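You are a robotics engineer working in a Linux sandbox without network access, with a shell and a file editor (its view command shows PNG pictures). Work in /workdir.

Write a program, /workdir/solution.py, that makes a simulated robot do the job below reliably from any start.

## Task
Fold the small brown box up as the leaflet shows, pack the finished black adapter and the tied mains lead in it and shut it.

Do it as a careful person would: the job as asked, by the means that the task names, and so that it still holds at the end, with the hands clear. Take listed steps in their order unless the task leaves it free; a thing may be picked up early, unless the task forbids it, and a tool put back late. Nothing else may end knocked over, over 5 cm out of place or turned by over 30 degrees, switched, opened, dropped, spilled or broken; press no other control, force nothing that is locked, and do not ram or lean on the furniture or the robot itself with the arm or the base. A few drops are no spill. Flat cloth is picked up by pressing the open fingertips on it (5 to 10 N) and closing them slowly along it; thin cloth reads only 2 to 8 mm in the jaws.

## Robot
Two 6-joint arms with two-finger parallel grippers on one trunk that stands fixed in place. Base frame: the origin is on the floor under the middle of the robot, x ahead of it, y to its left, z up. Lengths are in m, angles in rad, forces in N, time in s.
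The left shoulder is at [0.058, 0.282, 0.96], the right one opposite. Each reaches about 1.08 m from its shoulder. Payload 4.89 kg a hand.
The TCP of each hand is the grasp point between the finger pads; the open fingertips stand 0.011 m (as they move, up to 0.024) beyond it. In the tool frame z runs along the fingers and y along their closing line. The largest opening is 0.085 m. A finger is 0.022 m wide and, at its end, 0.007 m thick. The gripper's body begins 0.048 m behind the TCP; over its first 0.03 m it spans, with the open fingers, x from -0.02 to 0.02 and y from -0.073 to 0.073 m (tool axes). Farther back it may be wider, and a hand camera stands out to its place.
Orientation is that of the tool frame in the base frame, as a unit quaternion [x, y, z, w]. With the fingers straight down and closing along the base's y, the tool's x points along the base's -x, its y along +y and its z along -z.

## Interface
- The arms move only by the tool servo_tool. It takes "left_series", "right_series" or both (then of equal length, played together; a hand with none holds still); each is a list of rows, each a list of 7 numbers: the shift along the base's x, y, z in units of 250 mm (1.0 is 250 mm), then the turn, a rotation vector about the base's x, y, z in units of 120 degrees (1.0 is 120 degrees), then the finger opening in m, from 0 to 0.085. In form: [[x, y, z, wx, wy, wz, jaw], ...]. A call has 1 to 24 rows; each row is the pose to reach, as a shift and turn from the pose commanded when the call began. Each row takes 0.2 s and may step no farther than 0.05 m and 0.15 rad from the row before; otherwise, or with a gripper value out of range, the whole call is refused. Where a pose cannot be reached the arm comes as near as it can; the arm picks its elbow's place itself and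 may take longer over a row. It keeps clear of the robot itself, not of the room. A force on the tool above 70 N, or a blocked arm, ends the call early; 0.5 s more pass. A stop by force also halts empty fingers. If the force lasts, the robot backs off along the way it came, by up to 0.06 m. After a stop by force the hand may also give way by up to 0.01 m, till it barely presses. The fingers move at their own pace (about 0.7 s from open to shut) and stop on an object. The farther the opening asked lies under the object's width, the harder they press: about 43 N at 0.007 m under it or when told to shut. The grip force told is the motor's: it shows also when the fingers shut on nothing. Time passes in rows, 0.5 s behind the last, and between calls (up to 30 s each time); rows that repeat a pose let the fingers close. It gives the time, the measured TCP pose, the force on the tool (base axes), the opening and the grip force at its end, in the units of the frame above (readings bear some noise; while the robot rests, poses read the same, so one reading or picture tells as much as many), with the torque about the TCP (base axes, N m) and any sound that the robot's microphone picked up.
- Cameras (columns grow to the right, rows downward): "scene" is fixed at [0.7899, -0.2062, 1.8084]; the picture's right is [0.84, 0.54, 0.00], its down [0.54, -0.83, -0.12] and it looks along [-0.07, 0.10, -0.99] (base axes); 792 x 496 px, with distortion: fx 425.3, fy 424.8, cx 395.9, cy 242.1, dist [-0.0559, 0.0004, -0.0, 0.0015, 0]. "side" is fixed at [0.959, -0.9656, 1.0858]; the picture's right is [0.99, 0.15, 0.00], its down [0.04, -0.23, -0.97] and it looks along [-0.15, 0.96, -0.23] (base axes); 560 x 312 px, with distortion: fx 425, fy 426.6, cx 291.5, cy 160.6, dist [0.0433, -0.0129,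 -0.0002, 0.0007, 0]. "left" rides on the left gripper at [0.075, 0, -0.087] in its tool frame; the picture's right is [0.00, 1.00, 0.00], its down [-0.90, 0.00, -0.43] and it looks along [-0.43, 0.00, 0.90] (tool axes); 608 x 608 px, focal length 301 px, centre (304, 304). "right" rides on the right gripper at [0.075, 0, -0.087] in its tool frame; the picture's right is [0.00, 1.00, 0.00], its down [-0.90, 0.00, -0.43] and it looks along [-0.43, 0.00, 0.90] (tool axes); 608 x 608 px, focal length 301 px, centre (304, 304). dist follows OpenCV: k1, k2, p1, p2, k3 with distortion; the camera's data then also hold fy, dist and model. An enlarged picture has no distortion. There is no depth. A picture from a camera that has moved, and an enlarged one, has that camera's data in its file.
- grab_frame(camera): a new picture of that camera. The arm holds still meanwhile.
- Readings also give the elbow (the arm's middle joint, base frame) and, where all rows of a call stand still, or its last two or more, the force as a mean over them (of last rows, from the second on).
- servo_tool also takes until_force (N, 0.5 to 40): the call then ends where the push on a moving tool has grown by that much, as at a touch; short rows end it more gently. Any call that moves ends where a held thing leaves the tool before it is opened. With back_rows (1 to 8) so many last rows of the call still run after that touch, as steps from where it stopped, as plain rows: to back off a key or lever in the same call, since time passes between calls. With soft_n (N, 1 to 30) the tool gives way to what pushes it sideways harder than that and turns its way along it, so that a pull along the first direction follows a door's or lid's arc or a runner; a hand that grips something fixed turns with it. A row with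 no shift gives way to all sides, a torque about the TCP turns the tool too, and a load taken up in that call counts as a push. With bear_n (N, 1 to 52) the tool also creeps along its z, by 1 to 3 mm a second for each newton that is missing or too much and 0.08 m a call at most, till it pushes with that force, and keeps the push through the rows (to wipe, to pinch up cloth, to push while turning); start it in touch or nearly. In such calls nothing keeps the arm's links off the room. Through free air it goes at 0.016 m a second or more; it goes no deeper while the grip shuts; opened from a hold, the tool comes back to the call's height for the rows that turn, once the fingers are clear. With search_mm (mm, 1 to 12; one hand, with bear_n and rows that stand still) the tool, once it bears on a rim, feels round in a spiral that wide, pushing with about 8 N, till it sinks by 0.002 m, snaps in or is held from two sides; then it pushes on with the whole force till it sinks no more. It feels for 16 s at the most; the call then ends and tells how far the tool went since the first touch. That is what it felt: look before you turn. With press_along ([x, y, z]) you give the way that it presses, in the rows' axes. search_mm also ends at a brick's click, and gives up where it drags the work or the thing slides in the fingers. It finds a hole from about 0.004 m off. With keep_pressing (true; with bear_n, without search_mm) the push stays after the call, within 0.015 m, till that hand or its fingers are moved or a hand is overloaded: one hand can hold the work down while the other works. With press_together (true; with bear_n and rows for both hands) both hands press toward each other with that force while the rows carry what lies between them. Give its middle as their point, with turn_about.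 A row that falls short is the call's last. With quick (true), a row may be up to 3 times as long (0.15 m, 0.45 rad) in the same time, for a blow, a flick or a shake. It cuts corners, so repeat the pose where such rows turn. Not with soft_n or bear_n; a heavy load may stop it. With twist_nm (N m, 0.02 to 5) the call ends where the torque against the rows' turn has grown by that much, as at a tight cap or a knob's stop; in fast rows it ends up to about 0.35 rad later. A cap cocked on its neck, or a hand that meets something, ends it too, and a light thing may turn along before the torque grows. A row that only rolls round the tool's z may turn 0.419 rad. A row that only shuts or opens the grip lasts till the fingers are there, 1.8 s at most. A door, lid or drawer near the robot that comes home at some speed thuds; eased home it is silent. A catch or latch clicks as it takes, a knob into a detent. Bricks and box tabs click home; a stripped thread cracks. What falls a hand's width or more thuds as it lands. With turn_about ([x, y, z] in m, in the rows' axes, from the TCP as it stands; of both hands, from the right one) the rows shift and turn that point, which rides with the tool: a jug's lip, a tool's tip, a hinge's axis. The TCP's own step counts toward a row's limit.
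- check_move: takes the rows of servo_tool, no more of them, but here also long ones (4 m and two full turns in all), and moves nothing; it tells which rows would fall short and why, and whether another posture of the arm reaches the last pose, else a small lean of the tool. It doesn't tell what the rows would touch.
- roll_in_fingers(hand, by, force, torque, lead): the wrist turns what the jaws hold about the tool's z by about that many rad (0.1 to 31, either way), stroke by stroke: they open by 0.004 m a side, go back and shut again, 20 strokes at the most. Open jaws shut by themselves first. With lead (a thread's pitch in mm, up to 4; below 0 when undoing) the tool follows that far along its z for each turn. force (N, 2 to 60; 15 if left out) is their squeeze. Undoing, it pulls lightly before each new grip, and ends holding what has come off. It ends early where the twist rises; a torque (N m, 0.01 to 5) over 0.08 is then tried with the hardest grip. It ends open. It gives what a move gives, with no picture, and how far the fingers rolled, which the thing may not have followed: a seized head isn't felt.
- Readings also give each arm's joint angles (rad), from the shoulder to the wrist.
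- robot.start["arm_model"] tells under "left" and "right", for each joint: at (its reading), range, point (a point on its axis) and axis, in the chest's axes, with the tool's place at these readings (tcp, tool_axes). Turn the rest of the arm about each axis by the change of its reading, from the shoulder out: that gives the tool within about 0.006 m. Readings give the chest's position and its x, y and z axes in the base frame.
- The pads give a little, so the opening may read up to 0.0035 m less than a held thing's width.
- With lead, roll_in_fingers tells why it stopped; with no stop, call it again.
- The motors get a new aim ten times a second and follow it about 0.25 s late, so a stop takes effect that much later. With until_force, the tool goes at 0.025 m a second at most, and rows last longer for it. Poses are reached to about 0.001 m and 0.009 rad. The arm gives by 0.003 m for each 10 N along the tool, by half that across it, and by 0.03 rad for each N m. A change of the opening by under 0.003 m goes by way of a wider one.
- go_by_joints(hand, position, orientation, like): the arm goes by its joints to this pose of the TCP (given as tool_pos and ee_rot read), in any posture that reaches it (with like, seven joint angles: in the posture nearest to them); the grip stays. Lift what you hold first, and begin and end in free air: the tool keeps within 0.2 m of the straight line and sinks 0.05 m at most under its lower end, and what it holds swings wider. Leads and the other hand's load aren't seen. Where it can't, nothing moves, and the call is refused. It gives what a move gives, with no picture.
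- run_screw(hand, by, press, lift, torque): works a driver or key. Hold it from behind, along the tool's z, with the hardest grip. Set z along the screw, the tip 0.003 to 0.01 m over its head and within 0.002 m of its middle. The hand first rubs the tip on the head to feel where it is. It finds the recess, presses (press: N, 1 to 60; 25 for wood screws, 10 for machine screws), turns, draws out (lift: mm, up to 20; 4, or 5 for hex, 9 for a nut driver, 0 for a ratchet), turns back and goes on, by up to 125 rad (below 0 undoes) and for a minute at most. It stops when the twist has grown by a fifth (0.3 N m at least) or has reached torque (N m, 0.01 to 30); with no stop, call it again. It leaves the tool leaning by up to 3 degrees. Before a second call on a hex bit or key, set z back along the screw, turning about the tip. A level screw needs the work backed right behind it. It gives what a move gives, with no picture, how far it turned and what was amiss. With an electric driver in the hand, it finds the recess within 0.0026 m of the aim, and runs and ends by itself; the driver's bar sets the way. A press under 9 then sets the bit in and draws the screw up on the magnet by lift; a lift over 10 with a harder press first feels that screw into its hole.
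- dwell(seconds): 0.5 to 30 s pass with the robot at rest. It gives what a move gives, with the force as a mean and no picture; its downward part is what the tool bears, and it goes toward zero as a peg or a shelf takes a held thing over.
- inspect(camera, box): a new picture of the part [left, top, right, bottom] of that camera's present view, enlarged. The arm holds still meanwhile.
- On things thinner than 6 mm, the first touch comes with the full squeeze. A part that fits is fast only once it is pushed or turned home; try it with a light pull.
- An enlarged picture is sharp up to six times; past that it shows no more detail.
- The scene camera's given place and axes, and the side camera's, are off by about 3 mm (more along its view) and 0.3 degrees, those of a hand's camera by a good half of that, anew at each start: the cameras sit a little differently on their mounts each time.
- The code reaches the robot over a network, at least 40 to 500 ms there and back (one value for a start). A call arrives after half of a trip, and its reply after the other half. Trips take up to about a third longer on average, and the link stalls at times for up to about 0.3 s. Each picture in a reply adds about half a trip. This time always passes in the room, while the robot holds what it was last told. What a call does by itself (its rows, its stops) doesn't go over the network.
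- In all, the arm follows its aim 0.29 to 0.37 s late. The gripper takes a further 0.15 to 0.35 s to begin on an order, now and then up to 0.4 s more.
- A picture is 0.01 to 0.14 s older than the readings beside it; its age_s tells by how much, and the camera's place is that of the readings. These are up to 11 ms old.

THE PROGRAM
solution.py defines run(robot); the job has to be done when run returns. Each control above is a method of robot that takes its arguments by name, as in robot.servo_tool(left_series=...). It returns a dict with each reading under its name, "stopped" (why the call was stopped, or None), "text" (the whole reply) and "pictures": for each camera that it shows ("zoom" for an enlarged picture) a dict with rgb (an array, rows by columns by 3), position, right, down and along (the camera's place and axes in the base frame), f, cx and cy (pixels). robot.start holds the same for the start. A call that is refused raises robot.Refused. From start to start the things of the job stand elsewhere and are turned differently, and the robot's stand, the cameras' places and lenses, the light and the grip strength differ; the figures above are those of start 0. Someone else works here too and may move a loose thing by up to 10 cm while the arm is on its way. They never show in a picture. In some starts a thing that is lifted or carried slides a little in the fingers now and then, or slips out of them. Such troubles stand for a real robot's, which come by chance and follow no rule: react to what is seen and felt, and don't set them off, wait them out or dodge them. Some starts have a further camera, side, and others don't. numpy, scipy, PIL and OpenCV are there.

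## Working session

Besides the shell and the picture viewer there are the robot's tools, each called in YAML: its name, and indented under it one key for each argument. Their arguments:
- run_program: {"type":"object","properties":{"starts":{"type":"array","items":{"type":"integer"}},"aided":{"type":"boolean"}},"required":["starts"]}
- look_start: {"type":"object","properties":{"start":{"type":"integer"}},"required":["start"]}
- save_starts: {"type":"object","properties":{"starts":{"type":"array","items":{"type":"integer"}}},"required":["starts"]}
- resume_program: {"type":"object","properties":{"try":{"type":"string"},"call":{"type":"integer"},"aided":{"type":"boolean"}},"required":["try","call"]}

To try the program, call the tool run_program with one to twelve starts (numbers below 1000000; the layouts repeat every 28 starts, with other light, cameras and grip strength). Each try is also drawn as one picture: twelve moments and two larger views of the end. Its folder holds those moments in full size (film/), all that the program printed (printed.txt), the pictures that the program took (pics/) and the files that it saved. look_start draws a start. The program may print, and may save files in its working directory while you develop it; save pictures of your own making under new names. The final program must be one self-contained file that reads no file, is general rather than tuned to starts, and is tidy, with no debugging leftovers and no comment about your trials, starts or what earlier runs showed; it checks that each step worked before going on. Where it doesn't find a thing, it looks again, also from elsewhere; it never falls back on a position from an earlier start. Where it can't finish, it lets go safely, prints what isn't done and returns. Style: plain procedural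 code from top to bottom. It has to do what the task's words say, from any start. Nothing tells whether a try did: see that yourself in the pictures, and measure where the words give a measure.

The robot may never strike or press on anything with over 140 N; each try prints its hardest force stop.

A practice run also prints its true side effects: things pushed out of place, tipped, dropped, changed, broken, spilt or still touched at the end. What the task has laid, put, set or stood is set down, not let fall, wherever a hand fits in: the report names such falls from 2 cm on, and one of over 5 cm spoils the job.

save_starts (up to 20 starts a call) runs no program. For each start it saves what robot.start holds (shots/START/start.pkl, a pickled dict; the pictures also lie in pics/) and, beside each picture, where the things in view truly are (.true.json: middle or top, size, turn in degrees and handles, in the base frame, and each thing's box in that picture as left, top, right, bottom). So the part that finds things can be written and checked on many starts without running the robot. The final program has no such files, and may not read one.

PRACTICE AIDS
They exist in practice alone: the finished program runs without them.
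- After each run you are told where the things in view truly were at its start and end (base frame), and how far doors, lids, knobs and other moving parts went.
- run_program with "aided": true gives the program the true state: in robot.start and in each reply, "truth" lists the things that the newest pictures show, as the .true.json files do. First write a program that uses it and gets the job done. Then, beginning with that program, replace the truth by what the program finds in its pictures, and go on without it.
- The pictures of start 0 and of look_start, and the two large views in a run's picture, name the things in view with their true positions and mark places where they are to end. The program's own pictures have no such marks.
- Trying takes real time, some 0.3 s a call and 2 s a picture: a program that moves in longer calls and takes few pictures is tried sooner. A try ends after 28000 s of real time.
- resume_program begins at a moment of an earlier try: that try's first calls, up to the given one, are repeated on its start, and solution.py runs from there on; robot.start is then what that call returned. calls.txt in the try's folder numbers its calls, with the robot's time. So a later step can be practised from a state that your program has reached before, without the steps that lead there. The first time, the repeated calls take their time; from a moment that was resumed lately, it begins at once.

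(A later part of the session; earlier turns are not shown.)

run_program:
  starts: [164,165,166,167,168,169,170,171,172,173,174,175]

```text
start 164: the program ran to its end; ended at 906 s after 314 calls; force stops 0; side effects: none; picture: runs/064_start164/film.png
truly, at the start (base frame, m): small brown box middle [0.762, -0.037, 0.741], turned 42.0 degrees; finished black adapter middle [0.972, -0.209, 0.764], turned 168.0 degrees; small brown box inside top [0.761, -0.036, 0.742], turned 42.0 degrees; tied mains lead middle [0.526, 0.219, 0.754], turned -91.0 degrees; small brown box right lid wing middle [0.718, 0.166, 0.741], turned to 0.0 degrees (shut 90.0, open 0.0); small brown box lid flap middle [0.588, 0.155, 0.741], turned to -0.0 degrees (shut 90.0, open 0.0); small brown box lid middle [0.643, 0.094, 0.741], turned to -0.0 degrees (shut 90.0, open 0.0); small brown box left front ear middle [0.737, -0.18, 0.741], turned to -0.0 degrees (shut 90.0, open 0.0); small brown box left side middle [0.677, -0.114, 0.741], turned to -0.0 degrees (shut 90.0, open 0.0); small brown box right back ear middle [0.787, 0.105, 0.741], turned to 0.0 degrees (shut 90.0, open 0.0); small brown box back wall middle [0.701, 0.03, 0.741], turned to -0.0 degrees (shut 90.0, open 0.0); leaflet middle [0.945, 0.117, 0.883], turned -39.0 degrees; small brown box left lid wing middle [0.564, 0.027, 0.741], turned to 0.0 degrees (shut 90.0, open 0.0); small brown box left back ear middle [0.618, -0.047, 0.741], turned to 0.0 degrees (shut 90.0, open 0.0); small brown box right side middle [0.846, 0.039, 0.741], turned to -0.0 degrees (shut 90.0, open 0.0); small brown box front wall middle [0.822, -0.104, 0.741], turned to -0.0 degrees (shut 90.0, open 0.0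)
truly, at the end (base frame, m): small brown box middle [0.677, -0.02, 0.741], turned 38.0 degrees; finished black adapter middle [0.691, -0.039, 0.765], turned -51.0 degrees; small brown box inside top [0.676, -0.02, 0.742], turned 38.0 degrees; tied mains lead middle [0.652, 0.006, 0.756], turned 38.0 degrees; small brown box wall top middle [0.714, -0.068, 0.797], turned to 87.5 degrees (shut 90.0, open 0.0); small brown box back wall middle [0.639, 0.03, 0.769], turned to 88.2 degrees (shut 90.0, open 0.0); small brown box right back ear middle [0.685, 0.061, 0.768], turned to 89.6 degrees (shut 90.0, open 0.0); small brown box lid middle [0.674, -0.016, 0.795], turned to 93.6 degrees (shut 90.0, open 0.0); small brown box front wall middle [0.715, -0.07, 0.769], turned to 89.5 degrees (shut 90.0, open 0.0); small brown box inner wall middle [0.712, -0.066, 0.77], turned to 91.8 degrees (shut 90.0, open 0.0); small brown box right front ear middle [0.758, -0.034, 0.768], turned to 89.6 degrees (shut 90.0, open 0.0); small brown box lid flap middle [0.71, -0.063, 0.769], turned to 86.3 degrees (shut 90.0, open 0.0); small brown box left back ear middle [0.596, -0.007, 0.768], turned to 89.6 degrees (shut 90.0, open 0.0); small brown box left front ear middle [0.669, -0.102, 0.768], turned to 89.6 degrees (shut 90.0, open 0.0); small brown box right lid wing middle [0.74, 0.031, 0.774], turned to 91.8 degrees (shut 90.0, open 0.0); small brown box right side middle [0.745, 0.031, 0.769], turned to 91.3 degrees (shut 90.0, open 0.0)
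truly, parts that move: small brown box right lid wing turns from 90 (shut) to 0 (open) degrees: 0 at the start, 0 to 155.1 on the way, 91.8 at the end; small brown box lid flap turns from 90 (shut) to 0 (open) degrees: -0 at the start, -0 to 122.9 on the way, 86.3 at the end; small brown box lid turns from 90 (shut) to 0 (open) degrees: -0 at the start, -0.7 to 93.6 on the way, 93.6 at the end; small brown box left front ear turns from 90 (shut) to 0 (open) degrees: -0 at the start, -70.4 to 150.4 on the way, 89.6 at the end; small brown box left side turns from 90 (shut) to 0 (open) degrees: -0 at the start, -0 to 160.8 on the way, 91.3 at the end; small brown box right back ear turns from 90 (shut) to 0 (open) degrees: 0 at the start, -72.1 to 149.5 on the way, 89.6 at the end; small brown box back wall turns from 90 (shut) to 0 (open) degrees: -0 at the start, -0 to 90.7 on the way, 88.2 at the end; small brown box left lid wing turns from 90 (shut) to 0 (open) degrees: 0 at the start, 0 to 153.2 on the way, 90.9 at the end
The box is folded, packed and shut.

start 165: the program ran to its end; ended at 845 s after 292 calls; force stops 0; side effects: none; picture: runs/064_start165/film.png
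truly, at the start (base frame, m): small brown box middle [0.719, -0.045, 0.741], turned 44.0 degrees; finished black adapter middle [0.902, -0.282, 0.764], turned 179.0 degrees; small brown box inside top [0.718, -0.044, 0.742], turned 44.0 degrees; tied mains lead middle [0.407, 0.11, 0.754], turned 133.0 degrees; line lamp switch rocker middle [0.767, 0.343, 1.193], turned to 7.0 degrees (shut -7.0, open 7.0); leaflet middle [0.802, 0.211, 0.883], turned -43.0 degrees; small brown box left front ear middle [0.698, -0.188, 0.741], turned to -0.0 degrees (shut 90.0, open 0.0); small brown box right lid wing middle [0.67, 0.157, 0.741], turned to 0.0 degrees (shut 90.0, open 0.0); small brown box lid flap middle [0.541, 0.143, 0.741], turned to -0.0 degrees (shut 90.0, open 0.0); small brown box left side middle [0.636, -0.123, 0.741], turned to -0.0 degrees (shut 90.0, open 0.0); small brown box lid middle [0.597, 0.083, 0.741], turned to -0.0 degrees (shut 90.0, open 0.0); small brown box right back ear middle [0.74, 0.098, 0.741], turned to 0.0 degrees (shut 90.0, open 0.0); small brown box back wall middle [0.657, 0.021, 0.741], turned to -0.0 degrees (shut 90.0, open 0.0); small brown box left lid wing middle [0.52, 0.015, 0.741], turned to 0.0 degrees (shut 90.0, open 0.0); small brown box wall top middle [0.802, -0.132, 0.741], turned to -0.0 degrees (shut 90.0, open 0.0); small brown box front wall middle [0.781, -0.11, 0.741], turned to -0.0 degrees (shut 90.0, open 0.0)
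truly, at the end (base frame, m): small brown box middle [0.675, -0.088, 0.741], turned 35.0 degrees; finished black adapter middle [0.687, -0.105, 0.765], turned -54.0 degrees; small brown box inside top [0.675, -0.087, 0.742], turned 35.0 degrees; tied mains lead middle [0.655, -0.06, 0.756], turned 36.0 degrees; small brown box wall top middle [0.709, -0.138, 0.797], turned to 88.1 degrees (shut 90.0, open 0.0); small brown box right front ear middle [0.756, -0.106, 0.768], turned to 89.6 degrees (shut 90.0, open 0.0); small brown box front wall middle [0.711, -0.14, 0.769], turned to 89.5 degrees (shut 90.0, open 0.0); small brown box lid flap middle [0.706, -0.133, 0.772], turned to 87.1 degrees (shut 90.0, open 0.0); small brown box lid middle [0.672, -0.084, 0.796], turned to 92.8 degrees (shut 90.0, open 0.0); line lamp switch rocker middle [0.767, 0.343, 1.193], turned to 7.0 degrees (shut -7.0, open 7.0); small brown box inner wall middle [0.708, -0.136, 0.769], turned to 91.1 degrees (shut 90.0, open 0.0); small brown box right lid wing middle [0.741, -0.04, 0.775], turned to 93.8 degrees (shut 90.0, open 0.0); small brown box left front ear middle [0.663, -0.17, 0.769], turned to 89.6 degrees (shut 90.0, open 0.0); small brown box right side middle [0.746, -0.04, 0.769], turned to 91.2 degrees (shut 90.0, open 0.0); small brown box left lid wing middle [0.607, -0.133, 0.775], turned to 93.0 degrees (shut 90.0, open 0.0); leaflet middle [0.802, 0.211, 0.883], turned -43.0 degrees
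truly, parts that move: line lamp switch rocker turns from -7 (shut) to 7 (open) degrees: 7 at the start, 7 to 7 on the way, 7 at the end; small brown box left front ear turns from 90 (shut) to 0 (open) degrees: -0 at the start, -68.5 to 150.3 on the way, 89.6 at the end; small brown box right lid wing turns from 90 (shut) to 0 (open) degrees: 0 at the start, 0 to 157 on the way, 93.8 at the end; small brown box lid flap turns from 90 (shut) to 0 (open) degrees: -0 at the start, -0 to 124.9 on the way, 87.1 at the end; small brown box left side turns from 90 (shut) to 0 (open) degrees: -0 at the start, -0 to 160.2 on the way, 89.9 at the end; small brown box lid turns from 90 (shut) to 0 (open) degrees: -0 at the start, -0.7 to 92.8 on the way, 92.8 at the end; small brown box right back ear turns from 90 (shut) to 0 (open) degrees: 0 at the start, -71.3 to 149.5 on the way, 89.6 at the end; small brown box back wall turns from 90 (shut) to 0 (open) degrees: -0 at the start, -0.2 to 90.4 on the way, 87.9 at the end
The box is folded, packed and shut.

start 166: the program ran to its end; ended at 773 s after 291 calls; force stops 0; side effects: none; picture: runs/064_start166/film.png
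truly, at the start (base frame, m): small brown box middle [0.618, -0.033, 0.741], turned -103.0 degrees; finished black adapter middle [0.812, -0.277, 0.764], turned -111.0 degrees; small brown box inside top [0.619, -0.033, 0.742], turned -103.0 degrees; tied mains lead middle [0.593, 0.303, 0.754], turned 0.0 degrees; line lamp switch rocker middle [0.767, 0.343, 1.193], turned to 7.0 degrees (shut -7.0, open 7.0); small brown box right side middle [0.593, -0.144, 0.741], turned to -0.0 degrees (shut 90.0, open 0.0); small brown box right back ear middle [0.68, -0.163, 0.741], turned to 0.0 degrees (shut 90.0, open 0.0); small brown box right front ear middle [0.506, -0.124, 0.741], turned to -0.0 degrees (shut 90.0, open 0.0); small brown box left front ear middle [0.556, 0.098, 0.741], turned to -0.0 degrees (shut 90.0, open 0.0); small brown box left side middle [0.643, 0.079, 0.741], turned to -0.0 degrees (shut 90.0, open 0.0); small brown box right lid wing middle [0.771, -0.173, 0.741], turned to 0.0 degrees (shut 90.0, open 0.0); leaflet middle [0.888, 0.117, 0.883], turned -49.0 degrees; small brown box left back ear middle [0.73, 0.059, 0.741], turned to 0.0 degrees (shut 90.0, open 0.0); small brown box back wall middle [0.706, -0.052, 0.741], turned to -0.0 degrees (shut 90.0, open 0.0); small brown box front wall middle [0.53, -0.013, 0.741], turned to -0.0 degrees (shut 90.0, open 0.0); small brown box wall top middle [0.5, -0.006, 0.741], turned to -0.0 degrees (shut 90.0, open 0.0)
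truly, at the end (base frame, m): small brown box middle [0.593, -0.014, 0.741], turned -135.0 degrees; finished black adapter middle [0.576, 0.001, 0.765], turned 137.0 degrees; small brown box inside top [0.594, -0.015, 0.742], turned -135.0 degrees; tied mains lead middle [0.619, -0.039, 0.756], turned -135.0 degrees; small brown box wall top middle [0.55, 0.028, 0.797], turned to 87.3 degrees (shut 90.0, open 0.0); small brown box left front ear middle [0.59, 0.068, 0.768], turned to 89.6 degrees (shut 90.0, open 0.0); line lamp switch rocker middle [0.767, 0.343, 1.193], turned to 7.0 degrees (shut -7.0, open 7.0); small brown box front wall middle [0.549, 0.03, 0.769], turned to 89.5 degrees (shut 90.0, open 0.0); small brown box inner wall middle [0.552, 0.026, 0.77], turned to 91.9 degrees (shut 90.0, open 0.0); small brown box lid flap middle [0.555, 0.024, 0.769], turned to 86.8 degrees (shut 90.0, open 0.0); small brown box lid middle [0.596, -0.018, 0.795], turned to 93.2 degrees (shut 90.0, open 0.0); small brown box left lid wing middle [0.653, 0.042, 0.774], turned to 91.1 degrees (shut 90.0, open 0.0); small brown box right front ear middle [0.511, -0.012, 0.768], turned to 89.6 degrees (shut 90.0, open 0.0); small brown box left side middle [0.653, 0.046, 0.769], turned to 91.3 degrees (shut 90.0, open 0.0); small brown box back wall middle [0.638, -0.059, 0.769], turned to 88.7 degrees (shut 90.0, open 0.0); small brown box left back ear middle [0.675, -0.017, 0.768], turned to 89.6 degrees (shut 90.0, open 0.0)
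truly, parts that move: line lamp switch rocker turns from -7 (shut) to 7 (open) degrees: 7 at the start, 7 to 7 on the way, 7 at the end; small brown box right side turns from 90 (shut) to 0 (open) degrees: -0 at the start, -0 to 161 on the way, 91.3 at the end; small brown box right back ear turns from 90 (shut) to 0 (open) degrees: 0 at the start, -71.3 to 150.2 on the way, 89.6 at the end; small brown box right front ear turns from 90 (shut) to 0 (open) degrees: -0 at the start, -71.5 to 149.6 on the way, 89.6 at the end; small brown box left front ear turns from 90 (shut) to 0 (open) degrees: -0 at the start, -71.9 to 149.9 on the way, 89.6 at the end; small brown box left side turns from 90 (shut) to 0 (open) degrees: -0 at the start, -0 to 161.2 on the way, 91.3 at the end; small brown box right lid wing turns from 90 (shut) to 0 (open) degrees: 0 at the start, 0 to 155 on the way, 92.2 at the end; small brown box left back ear turns from 90 (shut) to 0 (open) degrees: 0 at the start, -71.9 to 149.9 on the way, 89.6 at the end
The box is folded, packed and shut.

start 167: the program ran to its end; ended at 926 s after 295 calls; force stops 0; side effects: none; picture: runs/064_start167/film.png
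truly, at the start (base frame, m): small brown box middle [0.703, 0.116, 0.741], turned 41.0 degrees; finished black adapter middle [0.972, -0.035, 0.764], turned 167.0 degrees; small brown box inside top [0.702, 0.117, 0.742], turned 41.0 degrees; tied mains lead middle [0.363, 0.252, 0.754], turned -18.0 degrees; small brown box right lid wing middle [0.662, 0.32, 0.741], turned to 0.0 degrees (shut 90.0, open 0.0); small brown box lid flap middle [0.532, 0.311, 0.741], turned to -0.0 degrees (shut 90.0, open 0.0); line lamp switch rocker middle [0.767, 0.484, 1.193], turned to 7.0 degrees (shut -7.0, open 7.0); small brown box lid middle [0.587, 0.249, 0.741], turned to -0.0 degrees (shut 90.0, open 0.0); small brown box right back ear middle [0.73, 0.258, 0.741], turned to 0.0 degrees (shut 90.0, open 0.0); leaflet middle [0.85, 0.279, 0.883], turned -47.0 degrees; small brown box back wall middle [0.644, 0.184, 0.741], turned to -0.0 degrees (shut 90.0, open 0.0); small brown box left lid wing middle [0.507, 0.184, 0.741], turned to 0.0 degrees (shut 90.0, open 0.0); small brown box right side middle [0.789, 0.191, 0.741], turned to -0.0 degrees (shut 90.0, open 0.0); small brown box left front ear middle [0.676, -0.026, 0.741], turned to -0.0 degrees (shut 90.0, open 0.0); small brown box left back ear middle [0.559, 0.108, 0.741], turned to 0.0 degrees (shut 90.0, open 0.0); small brown box left side middle [0.617, 0.041, 0.741], turned to -0.0 degrees (shut 90.0, open 0.0)
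truly, at the end (base frame, m): small brown box middle [0.712, 0.01, 0.741], turned 36.0 degrees; finished black adapter middle [0.721, -0.002, 0.765], turned -53.0 degrees; small brown box inside top [0.711, 0.011, 0.742], turned 36.0 degrees; tied mains lead middle [0.69, 0.038, 0.756], turned 34.0 degrees; small brown box wall top middle [0.747, -0.039, 0.797], turned to 87.5 degrees (shut 90.0, open 0.0); small brown box lid middle [0.709, 0.014, 0.796], turned to 93.0 degrees (shut 90.0, open 0.0); small brown box lid flap middle [0.744, -0.034, 0.771], turned to 86.9 degrees (shut 90.0, open 0.0); small brown box inner wall middle [0.746, -0.037, 0.77], turned to 91.7 degrees (shut 90.0, open 0.0); small brown box front wall middle [0.749, -0.041, 0.769], turned to 89.5 degrees (shut 90.0, open 0.0); small brown box right front ear middle [0.793, -0.006, 0.769], turned to 89.6 degrees (shut 90.0, open 0.0); small brown box right lid wing middle [0.777, 0.06, 0.775], turned to 93.1 degrees (shut 90.0, open 0.0); small brown box left front ear middle [0.702, -0.072, 0.768], turned to 89.6 degrees (shut 90.0, open 0.0); small brown box right side middle [0.782, 0.06, 0.769], turned to 90.1 degrees (shut 90.0, open 0.0); small brown box left lid wing middle [0.644, -0.036, 0.775], turned to 91.8 degrees (shut 90.0, open 0.0); line lamp switch rocker middle [0.767, 0.484, 1.193], turned to 7.0 degrees (shut -7.0, open 7.0); small brown box left side middle [0.643, -0.04, 0.769], turned to 91.2 degrees (shut 90.0, open 0.0)
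truly, parts that move: small brown box right lid wing turns from 90 (shut) to 0 (open) degrees: 0 at the start, 0 to 156 on the way, 93.1 at the end; small brown box lid flap turns from 90 (shut) to 0 (open) degrees: -0 at the start, -0 to 126.2 on the way, 86.9 at the end; line lamp switch rocker turns from -7 (shut) to 7 (open) degrees: 7 at the start, 7 to 7 on the way, 7 at the end; small brown box lid turns from 90 (shut) to 0 (open) degrees: -0 at the start, -0.9 to 93 on the way, 93 at the end; small brown box right back ear turns from 90 (shut) to 0 (open) degrees: 0 at the start, -65.5 to 149.5 on the way, 89.5 at the end; small brown box back wall turns from 90 (shut) to 0 (open) degrees: -0 at the start, -0.9 to 90.4 on the way, 87.9 at the end; small brown box left lid wing turns from 90 (shut) to 0 (open) degrees: 0 at the start, 0 to 153.9 on the way, 91.8 at the end; small brown box right side turns from 90 (shut) to 0 (open) degrees: -0 at the start, -0 to 159.3 on the way, 90.1 at the end
Trouble as I tried to pack the lead: stopped in row 13 (left hand): the held thing left the tool; the commanded pose is now the measured one
The box is folded, packed and shut.

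start 168: the program ran to its end; ended at 951 s after 339 calls; force stops 0; side effects: tied mains lead was let fall 2 cm into its place; picture: runs/064_start168/film.png
truly, at the start (base frame, m): small brown box middle [0.701, -0.053, 0.741], turned -113.0 degrees; finished black adapter middle [1.051, -0.259, 0.764], turned 167.0 degrees; small brown box inside top [0.702, -0.054, 0.742], turned -113.0 degrees; tied mains lead middle [0.632, 0.242, 0.754], turned 117.0 degrees; small brown box right side middle [0.656, -0.158, 0.741], turned to -0.0 degrees (shut 90.0, open 0.0); small brown box right front ear middle [0.575, -0.123, 0.741], turned to -0.0 degrees (shut 90.0, open 0.0); small brown box right back ear middle [0.739, -0.193, 0.741], turned to 0.0 degrees (shut 90.0, open 0.0); small brown box left front ear middle [0.664, 0.086, 0.741], turned to -0.0 degrees (shut 90.0, open 0.0); small brown box inner wall middle [0.563, 0.006, 0.741], turned to -0.0 degrees (shut 90.0, open 0.0); small brown box wall top middle [0.59, -0.006, 0.741], turned to -0.0 degrees (shut 90.0, open 0.0); small brown box front wall middle [0.618, -0.018, 0.741], turned to -0.0 degrees (shut 90.0, open 0.0); small brown box right lid wing middle [0.826, -0.219, 0.741], turned to 0.0 degrees (shut 90.0, open 0.0); small brown box left side middle [0.746, 0.052, 0.741], turned to -0.0 degrees (shut 90.0, open 0.0); small brown box back wall middle [0.784, -0.089, 0.741], turned to -0.0 degrees (shut 90.0, open 0.0); line lamp switch rocker middle [0.873, 0.307, 1.193], turned to 7.0 degrees (shut -7.0, open 7.0); small brown box lid middle [0.864, -0.123, 0.741], turned to -0.0 degrees (shut 90.0, open 0.0)
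truly, at the end (base frame, m): small brown box middle [0.705, -0.001, 0.741], turned -147.0 degrees; finished black adapter middle [0.698, 0.005, 0.765], turned 122.0 degrees; small brown box inside top [0.706, -0.002, 0.742], turned -147.0 degrees; tied mains lead middle [0.73, -0.031, 0.756], turned -145.0 degrees; small brown box wall top middle [0.672, 0.049, 0.797], turned to 88.3 degrees (shut 90.0, open 0.0); small brown box lid middle [0.708, -0.006, 0.797], turned to 92.3 degrees (shut 90.0, open 0.0); small brown box lid flap middle [0.676, 0.044, 0.773], turned to 87.6 degrees (shut 90.0, open 0.0); small brown box front wall middle [0.671, 0.051, 0.769], turned to 89.5 degrees (shut 90.0, open 0.0); small brown box inner wall middle [0.674, 0.047, 0.769], turned to 90.9 degrees (shut 90.0, open 0.0); small brown box left front ear middle [0.72, 0.08, 0.769], turned to 89.6 degrees (shut 90.0, open 0.0); small brown box right front ear middle [0.625, 0.018, 0.768], turned to 89.6 degrees (shut 90.0, open 0.0); line lamp switch rocker middle [0.873, 0.307, 1.193], turned to 7.0 degrees (shut -7.0, open 7.0); small brown box left lid wing middle [0.774, 0.042, 0.776], turned to 93.4 degrees (shut 90.0, open 0.0); small brown box right lid wing middle [0.639, -0.048, 0.776], turned to 93.1 degrees (shut 90.0, open 0.0); small brown box left side middle [0.777, 0.046, 0.769], turned to 90.0 degrees (shut 90.0, open 0.0); small brown box right side middle [0.634, -0.048, 0.769], turned to 91.2 degrees (shut 90.0, open 0.0)
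truly, parts that move: small brown box right side turns from 90 (shut) to 0 (open) degrees: -0 at the start, -0 to 160.9 on the way, 91.2 at the end; small brown box right front ear turns from 90 (shut) to 0 (open) degrees: -0 at the start, -71.4 to 150.4 on the way, 89.6 at the end; small brown box right back ear turns from 90 (shut) to 0 (open) degrees: 0 at the start, -71.3 to 150.4 on the way, 89.6 at the end; small brown box left front ear turns from 90 (shut) to 0 (open) degrees: -0 at the start, -66 to 149.3 on the way, 89.6 at the end; small brown box inner wall turns from 90 (shut) to 0 (open) degrees: -0 at the start, -0 to 104.6 on the way, 90.9 at the end; small brown box wall top turns from 90 (shut) to 0 (open) degrees: -0 at the start, -0.1 to 102 on the way, 88.3 at the end; small brown box front wall turns from 90 (shut) to 0 (open) degrees: -0 at the start, -1.5 to 90.5 on the way, 89.5 at the end; small brown box right lid wing turns from 90 (shut) to 0 (open) degrees: 0 at the start, 0 to 156 on the way, 93.1 at the end
Trouble as I tried to pack the lead: stopped in row 11 (left hand): the held thing left the tool; the commanded pose is now the measured one
Trouble as I tried to pack the lead: the lead met something on its way down
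The box is folded, packed and shut.

start 169: the program ran to its end; ended at 900 s after 301 calls; force stops 0; side effects: none; picture: runs/064_start169/film.png
truly, at the start (base frame, m): small brown box middle [0.636, -0.123, 0.741], turned 52.0 degrees; finished black adapter middle [0.957, -0.31, 0.764], turned -23.0 degrees; small brown box inside top [0.635, -0.122, 0.742], turned 52.0 degrees; tied mains lead middle [0.383, 0.116, 0.754], turned 34.0 degrees; line lamp switch rocker middle [0.802, 0.237, 1.193], turned to 7.0 degrees (shut -7.0, open 7.0); small brown box left front ear middle [0.635, -0.268, 0.741], turned to -0.0 degrees (shut 90.0, open 0.0); small brown box right lid wing middle [0.558, 0.07, 0.741], turned to 0.0 degrees (shut 90.0, open 0.0); small brown box inner wall middle [0.754, -0.216, 0.741], turned to -0.0 degrees (shut 90.0, open 0.0); small brown box wall top middle [0.73, -0.198, 0.741], turned to -0.0 degrees (shut 90.0, open 0.0); small brown box lid flap middle [0.432, 0.037, 0.741], turned to -0.0 degrees (shut 90.0, open 0.0); small brown box left side middle [0.565, -0.213, 0.741], turned to -0.0 degrees (shut 90.0, open 0.0); small brown box front wall middle [0.706, -0.179, 0.741], turned to -0.0 degrees (shut 90.0, open 0.0); small brown box right back ear middle [0.636, 0.021, 0.741], turned to 0.0 degrees (shut 90.0, open 0.0); small brown box lid middle [0.497, -0.014, 0.741], turned to -0.0 degrees (shut 90.0, open 0.0); small brown box back wall middle [0.565, -0.067, 0.741], turned to -0.0 degrees (shut 90.0, open 0.0); leaflet middle [0.853, 0.019, 0.883], turned -43.0 degrees
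truly, at the end (base frame, m): small brown box middle [0.6, -0.081, 0.741], turned 34.0 degrees; finished black adapter middle [0.61, -0.097, 0.765], turned -55.0 degrees; small brown box inside top [0.599, -0.08, 0.742], turned 34.0 degrees; tied mains lead middle [0.58, -0.051, 0.756], turned 34.0 degrees; small brown box lid middle [0.597, -0.077, 0.796], turned to 92.7 degrees (shut 90.0, open 0.0); small brown box back wall middle [0.564, -0.029, 0.769], turned to 87.9 degrees (shut 90.0, open 0.0); small brown box right back ear middle [0.613, 0.0, 0.768], turned to 89.6 degrees (shut 90.0, open 0.0); line lamp switch rocker middle [0.802, 0.237, 1.193], turned to 7.0 degrees (shut -7.0, open 7.0); small brown box left back ear middle [0.52, -0.063, 0.768], turned to 89.6 degrees (shut 90.0, open 0.0); small brown box right lid wing middle [0.666, -0.033, 0.775], turned to 91.9 degrees (shut 90.0, open 0.0); small brown box right side middle [0.671, -0.033, 0.769], turned to 91.2 degrees (shut 90.0, open 0.0); small brown box wall top middle [0.633, -0.131, 0.797], turned to 87.8 degrees (shut 90.0, open 0.0); small brown box left lid wing middle [0.531, -0.125, 0.775], turned to 92.6 degrees (shut 90.0, open 0.0); small brown box left side middle [0.529, -0.129, 0.769], turned to 91.2 degrees (shut 90.0, open 0.0); small brown box lid flap middle [0.63, -0.126, 0.772], turned to 87.2 degrees (shut 90.0, open 0.0); small brown box inner wall middle [0.632, -0.129, 0.769], turned to 91.4 degrees (shut 90.0, open 0.0)
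truly, parts that move: line lamp switch rocker turns from -7 (shut) to 7 (open) degrees: 7 at the start, 7 to 7 on the way, 7 at the end; small brown box left front ear turns from 90 (shut) to 0 (open) degrees: -0 at the start, -72.3 to 149.8 on the way, 89.6 at the end; small brown box right lid wing turns from 90 (shut) to 0 (open) degrees: 0 at the start, 0 to 154 on the way, 91.9 at the end; small brown box inner wall turns from 90 (shut) to 0 (open) degrees: -0 at the start, -0 to 105.3 on the way, 91.4 at the end; small brown box wall top turns from 90 (shut) to 0 (open) degrees: -0 at the start, -0 to 102.4 on the way, 87.8 at the end; small brown box lid flap turns from 90 (shut) to 0 (open) degrees: -0 at the start, -0 to 125.2 on the way, 87.2 at the end; small brown box left side turns from 90 (shut) to 0 (open) degrees: -0 at the start, -0 to 161.3 on the way, 91.2 at the end; small brown box front wall turns from 90 (shut) to 0 (open) degrees: -0 at the start, -0.1 to 90.5 on the way, 89.5 at the end
The box is folded, packed and shut.

start 170: the program ran to its end; ended at 854 s after 310 calls; force stops 0; side effects: none; picture: runs/064_start170/film.png
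truly, at the start (base frame, m): small brown box middle [0.677, 0.073, 0.741], turned 82.0 degrees; finished black adapter middle [0.993, -0.192, 0.764], turned 74.0 degrees; small brown box inside top [0.676, 0.073, 0.742], turned 82.0 degrees; tied mains lead middle [0.561, 0.328, 0.754], turned 20.0 degrees; line lamp switch rocker middle [0.838, 0.413, 1.193], turned to 7.0 degrees (shut -7.0, open 7.0); small brown box right side middle [0.692, 0.186, 0.741], turned to -0.0 degrees (shut 90.0, open 0.0); small brown box right back ear middle [0.604, 0.198, 0.741], turned to 0.0 degrees (shut 90.0, open 0.0); leaflet middle [0.936, 0.216, 0.883], turned -47.0 degrees; small brown box right front ear middle [0.78, 0.174, 0.741], turned to -0.0 degrees (shut 90.0, open 0.0); small brown box right lid wing middle [0.512, 0.199, 0.741], turned to 0.0 degrees (shut 90.0, open 0.0); small brown box back wall middle [0.588, 0.085, 0.741], turned to -0.0 degrees (shut 90.0, open 0.0); small brown box front wall middle [0.767, 0.061, 0.741], turned to -0.0 degrees (shut 90.0, open 0.0); small brown box wall top middle [0.797, 0.057, 0.741], turned to -0.0 degrees (shut 90.0, open 0.0); small brown box lid middle [0.502, 0.096, 0.741], turned to -0.0 degrees (shut 90.0, open 0.0); small brown box inner wall middle [0.827, 0.054, 0.741], turned to -0.0 degrees (shut 90.0, open 0.0); small brown box lid flap middle [0.421, 0.107, 0.741], turned to -0.0 degrees (shut 90.0, open 0.0)
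truly, at the end (base frame, m): small brown box middle [0.724, 0.006, 0.741], turned 35.0 degrees; finished black adapter middle [0.734, -0.012, 0.765], turned -53.0 degrees; small brown box inside top [0.724, 0.007, 0.742], turned 35.0 degrees; tied mains lead middle [0.704, 0.033, 0.756], turned 37.0 degrees; small brown box wall top middle [0.759, -0.043, 0.797], turned to 87.3 degrees (shut 90.0, open 0.0); small brown box lid flap middle [0.755, -0.038, 0.772], turned to 87.3 degrees (shut 90.0, open 0.0); small brown box front wall middle [0.76, -0.045, 0.769], turned to 89.5 degrees (shut 90.0, open 0.0); small brown box inner wall middle [0.757, -0.04, 0.77], turned to 92.0 degrees (shut 90.0, open 0.0); small brown box lid middle [0.721, 0.011, 0.796], turned to 92.6 degrees (shut 90.0, open 0.0); small brown box left front ear middle [0.713, -0.075, 0.768], turned to 89.6 degrees (shut 90.0, open 0.0); small brown box right front ear middle [0.805, -0.01, 0.768], turned to 89.6 degrees (shut 90.0, open 0.0); line lamp switch rocker middle [0.838, 0.413, 1.193], turned to 7.0 degrees (shut -7.0, open 7.0); small brown box left lid wing middle [0.656, -0.039, 0.775], turned to 91.6 degrees (shut 90.0, open 0.0); small brown box right lid wing middle [0.789, 0.055, 0.775], turned to 92.9 degrees (shut 90.0, open 0.0); small brown box left side middle [0.655, -0.043, 0.769], turned to 91.2 degrees (shut 90.0, open 0.0); small brown box right side middle [0.794, 0.056, 0.769], turned to 91.3 degrees (shut 90.0, open 0.0)
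truly, parts that move: line lamp switch rocker turns from -7 (shut) to 7 (open) degrees: 7 at the start, 7 to 7 on the way, 7 at the end; small brown box right side turns from 90 (shut) to 0 (open) degrees: -0 at the start, -0 to 160.7 on the way, 91.3 at the end; small brown box right back ear turns from 90 (shut) to 0 (open) degrees: 0 at the start, -70.2 to 150.1 on the way, 89.6 at the end; small brown box right front ear turns from 90 (shut) to 0 (open) degrees: -0 at the start, -70.2 to 149.7 on the way, 89.6 at the end; small brown box right lid wing turns from 90 (shut) to 0 (open) degrees: 0 at the start, 0 to 155.7 on the way, 92.9 at the end; small brown box back wall turns from 90 (shut) to 0 (open) degrees: -0 at the start, -0.5 to 90.4 on the way, 87.9 at the end; small brown box front wall turns from 90 (shut) to 0 (open) degrees: -0 at the start, -0.1 to 90.5 on the way, 89.5 at the end; small brown box wall top turns from 90 (shut) to 0 (open) degrees: -0 at the start, -0 to 102.4 on the way, 87.3 at the end
Trouble as I tried to pack the adapter: stopped in row 15 (right hand): the held thing left the tool; the commanded pose is now the measured one
The box is folded, packed and shut.

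start 171: the program ran to its end; ended at 866 s after 315 calls; force stops 0; side effects: none; picture: runs/064_start171/film.png
truly, at the start (base frame, m): small brown box middle [0.724, -0.144, 0.741], turned 71.0 degrees; finished black adapter middle [0.907, -0.317, 0.764], turned -150.0 degrees; small brown box inside top [0.722, -0.143, 0.742], turned 71.0 degrees; tied mains lead middle [0.433, 0.162, 0.754], turned 87.0 degrees; line lamp switch rocker middle [0.767, 0.272, 1.193], turned to 7.0 degrees (shut -7.0, open 7.0); small brown box right lid wing middle [0.586, 0.011, 0.741], turned to 0.0 degrees (shut 90.0, open 0.0); leaflet middle [0.83, 0.104, 0.883], turned -41.0 degrees; small brown box right back ear middle [0.675, -0.008, 0.741], turned to 0.0 degrees (shut 90.0, open 0.0); small brown box lid flap middle [0.478, -0.061, 0.741], turned to -0.0 degrees (shut 90.0, open 0.0); small brown box left side middle [0.687, -0.252, 0.741], turned to -0.0 degrees (shut 90.0, open 0.0); small brown box left back ear middle [0.603, -0.223, 0.741], turned to 0.0 degrees (shut 90.0, open 0.0); small brown box lid middle [0.556, -0.088, 0.741], turned to -0.0 degrees (shut 90.0, open 0.0); small brown box left front ear middle [0.772, -0.28, 0.741], turned to -0.0 degrees (shut 90.0, open 0.0); small brown box back wall middle [0.638, -0.115, 0.741], turned to -0.0 degrees (shut 90.0, open 0.0); small brown box left lid wing middle [0.52, -0.184, 0.741], turned to 0.0 degrees (shut 90.0, open 0.0); small brown box right side middle [0.76, -0.036, 0.741], turned to -0.0 degrees (shut 90.0, open 0.0)
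truly, at the end (base frame, m): small brown box middle [0.685, -0.151, 0.741], turned 34.0 degrees; finished black adapter middle [0.696, -0.169, 0.765], turned -53.0 degrees; small brown box inside top [0.684, -0.15, 0.742], turned 34.0 degrees; tied mains lead middle [0.664, -0.122, 0.756], turned 34.0 degrees; small brown box wall top middle [0.718, -0.2, 0.797], turned to 87.2 degrees (shut 90.0, open 0.0); small brown box right front ear middle [0.765, -0.169, 0.768], turned to 89.6 degrees (shut 90.0, open 0.0); line lamp switch rocker middle [0.767, 0.272, 1.193], turned to 7.0 degrees (shut -7.0, open 7.0); small brown box lid flap middle [0.715, -0.195, 0.772], turned to 87.3 degrees (shut 90.0, open 0.0); small brown box front wall middle [0.72, -0.202, 0.769], turned to 89.5 degrees (shut 90.0, open 0.0); small brown box lid middle [0.682, -0.146, 0.796], turned to 92.6 degrees (shut 90.0, open 0.0); small brown box inner wall middle [0.717, -0.198, 0.77], turned to 92.0 degrees (shut 90.0, open 0.0); small brown box right lid wing middle [0.751, -0.103, 0.775], turned to 92.4 degrees (shut 90.0, open 0.0); small brown box right side middle [0.755, -0.103, 0.769], turned to 91.3 degrees (shut 90.0, open 0.0); small brown box left front ear middle [0.672, -0.232, 0.768], turned to 89.6 degrees (shut 90.0, open 0.0); small brown box left lid wing middle [0.616, -0.194, 0.776], turned to 93.8 degrees (shut 90.0, open 0.0); small brown box right back ear middle [0.698, -0.07, 0.768], turned to 89.6 degrees (shut 90.0, open 0.0)
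truly, parts that move: line lamp switch rocker turns from -7 (shut) to 7 (open) degrees: 7 at the start, 7 to 7 on the way, 7 at the end; small brown box right lid wing turns from 90 (shut) to 0 (open) degrees: 0 at the start, 0 to 155.4 on the way, 92.4 at the end; small brown box right back ear turns from 90 (shut) to 0 (open) degrees: 0 at the start, -71.3 to 149.9 on the way, 89.6 at the end; small brown box lid flap turns from 90 (shut) to 0 (open) degrees: -0 at the start, -0 to 124.8 on the way, 87.3 at the end; small brown box left side turns from 90 (shut) to 0 (open) degrees: -0 at the start, -0 to 161 on the way, 90.9 at the end; small brown box left back ear turns from 90 (shut) to 0 (open) degrees: 0 at the start, -71.3 to 149.7 on the way, 89.6 at the end; small brown box lid turns from 90 (shut) to 0 (open) degrees: -0 at the start, -0.9 to 92.6 on the way, 92.6 at the end; small brown box left front ear turns from 90 (shut) to 0 (open) degrees: -0 at the start, -71.4 to 150.4 on the way, 89.6 at the end
Trouble as I tried to pack the adapter: stopped in row 16 (right hand): the held thing left the tool; the commanded pose is now the measured one
Trouble as I tried to pack the adapter: stopped in row 16 (right hand): the held thing left the tool; the commanded pose is now the measured one
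The box is folded, packed and shut.

start 172: the program ran to its end; ended at 773 s after 289 calls; force stops 0; side effects: none; picture: runs/064_start172/film.png
truly, at the start (base frame, m): small brown box middle [0.626, -0.001, 0.741], turned 60.0 degrees; finished black adapter middle [0.836, -0.162, 0.764], turned -175.0 degrees; small brown box inside top [0.625, 0.0, 0.742], turned 60.0 degrees; tied mains lead middle [0.535, 0.414, 0.754], turned -81.0 degrees; line lamp switch rocker middle [0.767, 0.413, 1.193], turned to 7.0 degrees (shut -7.0, open 7.0); leaflet middle [0.827, 0.24, 0.883], turned -44.0 degrees; small brown box right lid wing middle [0.521, 0.179, 0.741], turned to 0.0 degrees (shut 90.0, open 0.0); small brown box right back ear middle [0.605, 0.142, 0.741], turned to 0.0 degrees (shut 90.0, open 0.0); small brown box left side middle [0.569, -0.1, 0.741], turned to -0.0 degrees (shut 90.0, open 0.0); small brown box left back ear middle [0.492, -0.055, 0.741], turned to 0.0 degrees (shut 90.0, open 0.0); small brown box left front ear middle [0.646, -0.144, 0.741], turned to -0.0 degrees (shut 90.0, open 0.0); small brown box right side middle [0.683, 0.098, 0.741], turned to -0.0 degrees (shut 90.0, open 0.0); small brown box back wall middle [0.548, 0.044, 0.741], turned to -0.0 degrees (shut 90.0, open 0.0); small brown box front wall middle [0.704, -0.046, 0.741], turned to -0.0 degrees (shut 90.0, open 0.0); small brown box left lid wing middle [0.418, -0.001, 0.741], turned to 0.0 degrees (shut 90.0, open 0.0); small brown box lid middle [0.473, 0.087, 0.741], turned to -0.0 degrees (shut 90.0, open 0.0)
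truly, at the end (base frame, m): small brown box middle [0.674, -0.014, 0.741], turned 34.0 degrees; finished black adapter middle [0.684, -0.031, 0.765], turned -56.0 degrees; small brown box inside top [0.673, -0.013, 0.742], turned 34.0 degrees; tied mains lead middle [0.653, 0.016, 0.756], turned 34.0 degrees; small brown box wall top middle [0.707, -0.064, 0.797], turned to 87.7 degrees (shut 90.0, open 0.0); small brown box lid middle [0.671, -0.01, 0.796], turned to 92.5 degrees (shut 90.0, open 0.0); small brown box right front ear middle [0.754, -0.032, 0.768], turned to 89.6 degrees (shut 90.0, open 0.0); small brown box lid flap middle [0.704, -0.059, 0.772], turned to 87.4 degrees (shut 90.0, open 0.0); small brown box front wall middle [0.709, -0.066, 0.769], turned to 89.5 degrees (shut 90.0, open 0.0); small brown box inner wall middle [0.706, -0.062, 0.769], turned to 91.5 degrees (shut 90.0, open 0.0); small brown box right lid wing middle [0.74, 0.033, 0.776], turned to 93.3 degrees (shut 90.0, open 0.0); line lamp switch rocker middle [0.767, 0.413, 1.193], turned to 7.0 degrees (shut -7.0, open 7.0); small brown box right side middle [0.744, 0.034, 0.769], turned to 91.3 degrees (shut 90.0, open 0.0); small brown box left front ear middle [0.66, -0.096, 0.769], turned to 89.6 degrees (shut 90.0, open 0.0); small brown box left lid wing middle [0.605, -0.058, 0.776], turned to 92.2 degrees (shut 90.0, open 0.0); small brown box right back ear middle [0.686, 0.067, 0.768], turned to 89.6 degrees (shut 90.0, open 0.0)
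truly, parts that move: line lamp switch rocker turns from -7 (shut) to 7 (open) degrees: 7 at the start, 7 to 7 on the way, 7 at the end; small brown box right lid wing turns from 90 (shut) to 0 (open) degrees: 0 at the start, 0 to 156.4 on the way, 93.3 at the end; small brown box right back ear turns from 90 (shut) to 0 (open) degrees: 0 at the start, -65.9 to 149.9 on the way, 89.6 at the end; small brown box left side turns from 90 (shut) to 0 (open) degrees: -0 at the start, -0 to 161.2 on the way, 89.5 at the end; small brown box left back ear turns from 90 (shut) to 0 (open) degrees: 0 at the start, -71.9 to 149.7 on the way, 89.5 at the end; small brown box left front ear turns from 90 (shut) to 0 (open) degrees: -0 at the start, -71.9 to 150.5 on the way, 89.6 at the end; small brown box right side turns from 90 (shut) to 0 (open) degrees: -0 at the start, -0 to 159.5 on the way, 91.3 at the end; small brown box back wall turns from 90 (shut) to 0 (open) degrees: -0 at the start, -0.2 to 90.4 on the way, 87.9 at the end
The box is folded, packed and shut.

start 173: the program ran to its end; ended at 863 s after 310 calls; force stops 0; side effects: none; picture: runs/064_start173/film.png
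truly, at the start (base frame, m): small brown box middle [0.7, 0.018, 0.741], turned 45.0 degrees; finished black adapter middle [0.912, -0.262, 0.764], turned -82.0 degrees; small brown box inside top [0.699, 0.019, 0.742], turned 45.0 degrees; tied mains lead middle [0.445, 0.191, 0.754], turned -110.0 degrees; leaflet middle [0.824, 0.254, 0.883], turned -48.0 degrees; line lamp switch rocker middle [0.838, 0.343, 1.193], turned to 7.0 degrees (shut -7.0, open 7.0); small brown box right lid wing middle [0.647, 0.218, 0.741], turned to 0.0 degrees (shut 90.0, open 0.0); small brown box lid flap middle [0.518, 0.202, 0.741], turned to -0.0 degrees (shut 90.0, open 0.0); small brown box right back ear middle [0.718, 0.161, 0.741], turned to 0.0 degrees (shut 90.0, open 0.0); small brown box lid middle [0.576, 0.143, 0.741], turned to -0.0 degrees (shut 90.0, open 0.0); small brown box back wall middle [0.636, 0.082, 0.741], turned to -0.0 degrees (shut 90.0, open 0.0); small brown box right side middle [0.781, 0.098, 0.741], turned to -0.0 degrees (shut 90.0, open 0.0); small brown box left lid wing middle [0.5, 0.073, 0.741], turned to 0.0 degrees (shut 90.0, open 0.0); small brown box left back ear middle [0.556, 0.001, 0.741], turned to 0.0 degrees (shut 90.0, open 0.0)
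truly, at the end (base frame, m): small brown box middle [0.725, -0.072, 0.741], turned 36.0 degrees; finished black adapter middle [0.737, -0.086, 0.765], turned -53.0 degrees; small brown box inside top [0.725, -0.071, 0.742], turned 36.0 degrees; tied mains lead middle [0.703, -0.042, 0.756], turned 36.0 degrees; small brown box wall top middle [0.761, -0.121, 0.797], turned to 87.3 degrees (shut 90.0, open 0.0); small brown box lid flap middle [0.757, -0.116, 0.773], turned to 87.8 degrees (shut 90.0, open 0.0); small brown box lid middle [0.722, -0.068, 0.797], turned to 92.1 degrees (shut 90.0, open 0.0); small brown box front wall middle [0.762, -0.122, 0.769], turned to 89.5 degrees (shut 90.0, open 0.0); small brown box inner wall middle [0.759, -0.118, 0.77], turned to 92.0 degrees (shut 90.0, open 0.0); small brown box right front ear middle [0.806, -0.088, 0.768], turned to 89.6 degrees (shut 90.0, open 0.0); line lamp switch rocker middle [0.838, 0.343, 1.193], turned to 7.0 degrees (shut -7.0, open 7.0); small brown box left front ear middle [0.715, -0.153, 0.768], turned to 89.6 degrees (shut 90.0, open 0.0); small brown box right lid wing middle [0.79, -0.022, 0.776], turned to 92.1 degrees (shut 90.0, open 0.0); leaflet middle [0.824, 0.254, 0.883], turned -48.0 degrees; small brown box right side middle [0.794, -0.022, 0.769], turned to 91.3 degrees (shut 90.0, open 0.0); small brown box left lid wing middle [0.658, -0.118, 0.776], turned to 92.3 degrees (shut 90.0, open 0.0)
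truly, parts that move: line lamp switch rocker turns from -7 (shut) to 7 (open) degrees: 7 at the start, 7 to 7 on the way, 7 at the end; small brown box right lid wing turns from 90 (shut) to 0 (open) degrees: 0 at the start, 0 to 154.7 on the way, 92.1 at the end; small brown box lid flap turns from 90 (shut) to 0 (open) degrees: -0 at the start, -0 to 125.4 on the way, 87.8 at the end; small brown box right back ear turns from 90 (shut) to 0 (open) degrees: 0 at the start, -71.3 to 149.7 on the way, 89.6 at the end; small brown box lid turns from 90 (shut) to 0 (open) degrees: -0 at the start, -0.7 to 92.2 on the way, 92.1 at the end; small brown box back wall turns from 90 (shut) to 0 (open) degrees: -0 at the start, -0.2 to 90.4 on the way, 87.9 at the end; small brown box right side turns from 90 (shut) to 0 (open) degrees: -0 at the start, -0 to 160.9 on the way, 91.3 at the end; small brown box left lid wing turns from 90 (shut) to 0 (open) degrees: 0 at the start, 0 to 154.8 on the way, 92.3 at the end
The box is folded, packed and shut.

start 174: the program ran to its end; ended at 887 s after 308 calls; force stops 0; side effects: none; picture: runs/064_start174/film.png
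truly, at the start (base frame, m): small brown box middle [0.395, -0.409, 0.741], turned 1.0 degrees; finished black adapter middle [0.521, -0.691, 0.764], turned -16.0 degrees; small brown box inside top [0.395, -0.407, 0.742], turned 1.0 degrees; tied mains lead middle [0.375, -0.027, 0.754], turned 176.0 degrees; line lamp switch rocker middle [0.785, -0.2, 1.193], turned to 7.0 degrees (shut -7.0, open 7.0); small brown box right front ear middle [0.51, -0.495, 0.741], turned to -0.0 degrees (shut 90.0, open 0.0); small brown box front wall middle [0.396, -0.499, 0.741], turned to -0.0 degrees (shut 90.0, open 0.0); small brown box wall top middle [0.397, -0.529, 0.741], turned to -0.0 degrees (shut 90.0, open 0.0); small brown box inner wall middle [0.398, -0.559, 0.741], turned to -0.0 degrees (shut 90.0, open 0.0); small brown box right side middle [0.509, -0.406, 0.741], turned to -0.0 degrees (shut 90.0, open 0.0); small brown box left front ear middle [0.283, -0.5, 0.741], turned to -0.0 degrees (shut 90.0, open 0.0); small brown box right back ear middle [0.506, -0.317, 0.741], turned to 0.0 degrees (shut 90.0, open 0.0); small brown box back wall middle [0.393, -0.318, 0.741], turned to -0.0 degrees (shut 90.0, open 0.0); small brown box left side middle [0.28, -0.411, 0.741], turned to -0.0 degrees (shut 90.0, open 0.0); leaflet middle [0.709, -0.32, 0.883], turned -91.0 degrees; small brown box right lid wing middle [0.494, -0.227, 0.741], turned to 0.0 degrees (shut 90.0, open 0.0)
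truly, at the end (base frame, m): small brown box middle [0.453, -0.254, 0.741], turned -2.0 degrees; finished black adapter middle [0.451, -0.278, 0.765], turned -91.0 degrees; small brown box inside top [0.453, -0.253, 0.742], turned -2.0 degrees; tied mains lead middle [0.454, -0.219, 0.756], turned -2.0 degrees; small brown box lid middle [0.453, -0.25, 0.795], turned to 92.4 degrees (shut 90.0, open 0.0); small brown box back wall middle [0.456, -0.192, 0.769], turned to 89.4 degrees (shut 90.0, open 0.0); small brown box right back ear middle [0.512, -0.196, 0.768], turned to 89.6 degrees (shut 90.0, open 0.0); small brown box left back ear middle [0.399, -0.192, 0.768], turned to 89.6 degrees (shut 90.0, open 0.0); small brown box wall top middle [0.451, -0.314, 0.797], turned to 90.6 degrees (shut 90.0, open 0.0); small brown box right lid wing middle [0.535, -0.256, 0.774], turned to 92.1 degrees (shut 90.0, open 0.0); line lamp switch rocker middle [0.785, -0.2, 1.193], turned to 7.0 degrees (shut -7.0, open 7.0); small brown box right side middle [0.539, -0.257, 0.769], turned to 91.2 degrees (shut 90.0, open 0.0); small brown box left lid wing middle [0.372, -0.25, 0.774], turned to 92.2 degrees (shut 90.0, open 0.0); small brown box left side middle [0.368, -0.251, 0.769], turned to 91.2 degrees (shut 90.0, open 0.0); small brown box lid flap middle [0.451, -0.309, 0.769], turned to 87.7 degrees (shut 90.0, open 0.0); small brown box inner wall middle [0.451, -0.311, 0.769], turned to 88.6 degrees (shut 90.0, open 0.0)
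truly, parts that move: line lamp switch rocker turns from -7 (shut) to 7 (open) degrees: 7 at the start, 7 to 7 on the way, 7 at the end; small brown box right front ear turns from 90 (shut) to 0 (open) degrees: -0 at the start, -71.1 to 149.7 on the way, 89.6 at the end; small brown box front wall turns from 90 (shut) to 0 (open) degrees: -0 at the start, -0.1 to 90.5 on the way, 89.5 at the end; small brown box wall top turns from 90 (shut) to 0 (open) degrees: -0 at the start, -0 to 102.4 on the way, 90.6 at the end; small brown box inner wall turns from 90 (shut) to 0 (open) degrees: -0 at the start, -0 to 104.6 on the way, 88.6 at the end; small brown box right side turns from 90 (shut) to 0 (open) degrees: -0 at the start, -0 to 161 on the way, 91.2 at the end; small brown box left front ear turns from 90 (shut) to 0 (open) degrees: -0 at the start, -70.2 to 150.5 on the way, 89.6 at the end; small brown box right back ear turns from 90 (shut) to 0 (open) degrees: 0 at the start, -71 to 149.9 on the way, 89.6 at the end
The box is folded, packed and shut.

start 175: the program ran to its end; ended at 786 s after 296 calls; force stops 0; side effects: none; picture: runs/064_start175/film.png
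truly, at the start (base frame, m): small brown box middle [0.59, -0.025, 0.741], turned 38.0 degrees; finished black adapter middle [0.537, -0.296, 0.764], turned -155.0 degrees; small brown box inside top [0.589, -0.024, 0.742], turned 38.0 degrees; tied mains lead middle [0.506, 0.328, 0.754], turned -15.0 degrees; small brown box right lid wing middle [0.562, 0.181, 0.741], turned to 0.0 degrees (shut 90.0, open 0.0); small brown box right back ear middle [0.625, 0.115, 0.741], turned to 0.0 degrees (shut 90.0, open 0.0); small brown box lid flap middle [0.432, 0.181, 0.741], turned to -0.0 degrees (shut 90.0, open 0.0); small brown box lid middle [0.482, 0.116, 0.741], turned to -0.0 degrees (shut 90.0, open 0.0); small brown box left front ear middle [0.554, -0.164, 0.741], turned to -0.0 degrees (shut 90.0, open 0.0); small brown box back wall middle [0.535, 0.047, 0.741], turned to -0.0 degrees (shut 90.0, open 0.0); small brown box inner wall middle [0.681, -0.144, 0.741], turned to -0.0 degrees (shut 90.0, open 0.0); small brown box wall top middle [0.663, -0.12, 0.741], turned to -0.0 degrees (shut 90.0, open 0.0); small brown box right side middle [0.68, 0.045, 0.741], turned to -0.0 degrees (shut 90.0, open 0.0); small brown box front wall middle [0.645, -0.096, 0.741], turned to -0.0 degrees (shut 90.0, open 0.0); small brown box left side middle [0.499, -0.094, 0.741], turned to -0.0 degrees (shut 90.0, open 0.0); small brown box left lid wing middle [0.398, 0.055, 0.741], turned to 0.0 degrees (shut 90.0, open 0.0)
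truly, at the end (base frame, m): small brown box middle [0.561, -0.08, 0.741], turned -3.0 degrees; finished black adapter middle [0.561, -0.103, 0.765], turned -89.0 degrees; small brown box inside top [0.561, -0.079, 0.742], turned -3.0 degrees; tied mains lead middle [0.562, -0.043, 0.756], turned -2.0 degrees; small brown box wall top middle [0.559, -0.14, 0.797], turned to 90.1 degrees (shut 90.0, open 0.0); small brown box right front ear middle [0.615, -0.143, 0.768], turned to 89.6 degrees (shut 90.0, open 0.0); small brown box front wall middle [0.558, -0.142, 0.769], turned to 89.5 degrees (shut 90.0, open 0.0); small brown box inner wall middle [0.559, -0.137, 0.769], turned to 89.1 degrees (shut 90.0, open 0.0); small brown box lid flap middle [0.559, -0.135, 0.767], turned to 87.6 degrees (shut 90.0, open 0.0); small brown box lid middle [0.562, -0.077, 0.794], turned to 92.7 degrees (shut 90.0, open 0.0); small brown box right lid wing middle [0.642, -0.083, 0.773], turned to 93.9 degrees (shut 90.0, open 0.0); small brown box right side middle [0.647, -0.084, 0.769], turned to 91.3 degrees (shut 90.0, open 0.0); small brown box left front ear middle [0.503, -0.137, 0.768], turned to 89.6 degrees (shut 90.0, open 0.0); leaflet middle [0.842, -0.05, 0.883], turned -94.0 degrees; small brown box right back ear middle [0.62, -0.023, 0.768], turned to 89.9 degrees (shut 90.0, open 0.0); small brown box back wall middle [0.564, -0.018, 0.769], turned to 90.3 degrees (shut 90.0, open 0.0)
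truly, parts that move: small brown box right lid wing turns from 90 (shut) to 0 (open) degrees: 0 at the start, 0 to 157.5 on the way, 93.9 at the end; small brown box right back ear turns from 90 (shut) to 0 (open) degrees: 0 at the start, -71.3 to 150.3 on the way, 89.9 at the end; small brown box lid flap turns from 90 (shut) to 0 (open) degrees: -0 at the start, -0 to 126 on the way, 87.6 at the end; small brown box lid turns from 90 (shut) to 0 (open) degrees: -0 at the start, -0.7 to 92.7 on the way, 92.7 at the end; small brown box left front ear turns from 90 (shut) to 0 (open) degrees: -0 at the start, -59.6 to 149.7 on the way, 89.6 at the end; small brown box back wall turns from 90 (shut) to 0 (open) degrees: -0 at the start, -0.2 to 90.4 on the way, 90.3 at the end; small brown box inner wall turns from 90 (shut) to 0 (open) degrees: -0 at the start, -0 to 105.2 on the way, 89.1 at the end; small brown box wall top turns from 90 (shut) to 0 (open) degrees: -0 at the start, -0 to 102.5 on the way, 90.1 at the end
The box is folded, packed and shut.
```

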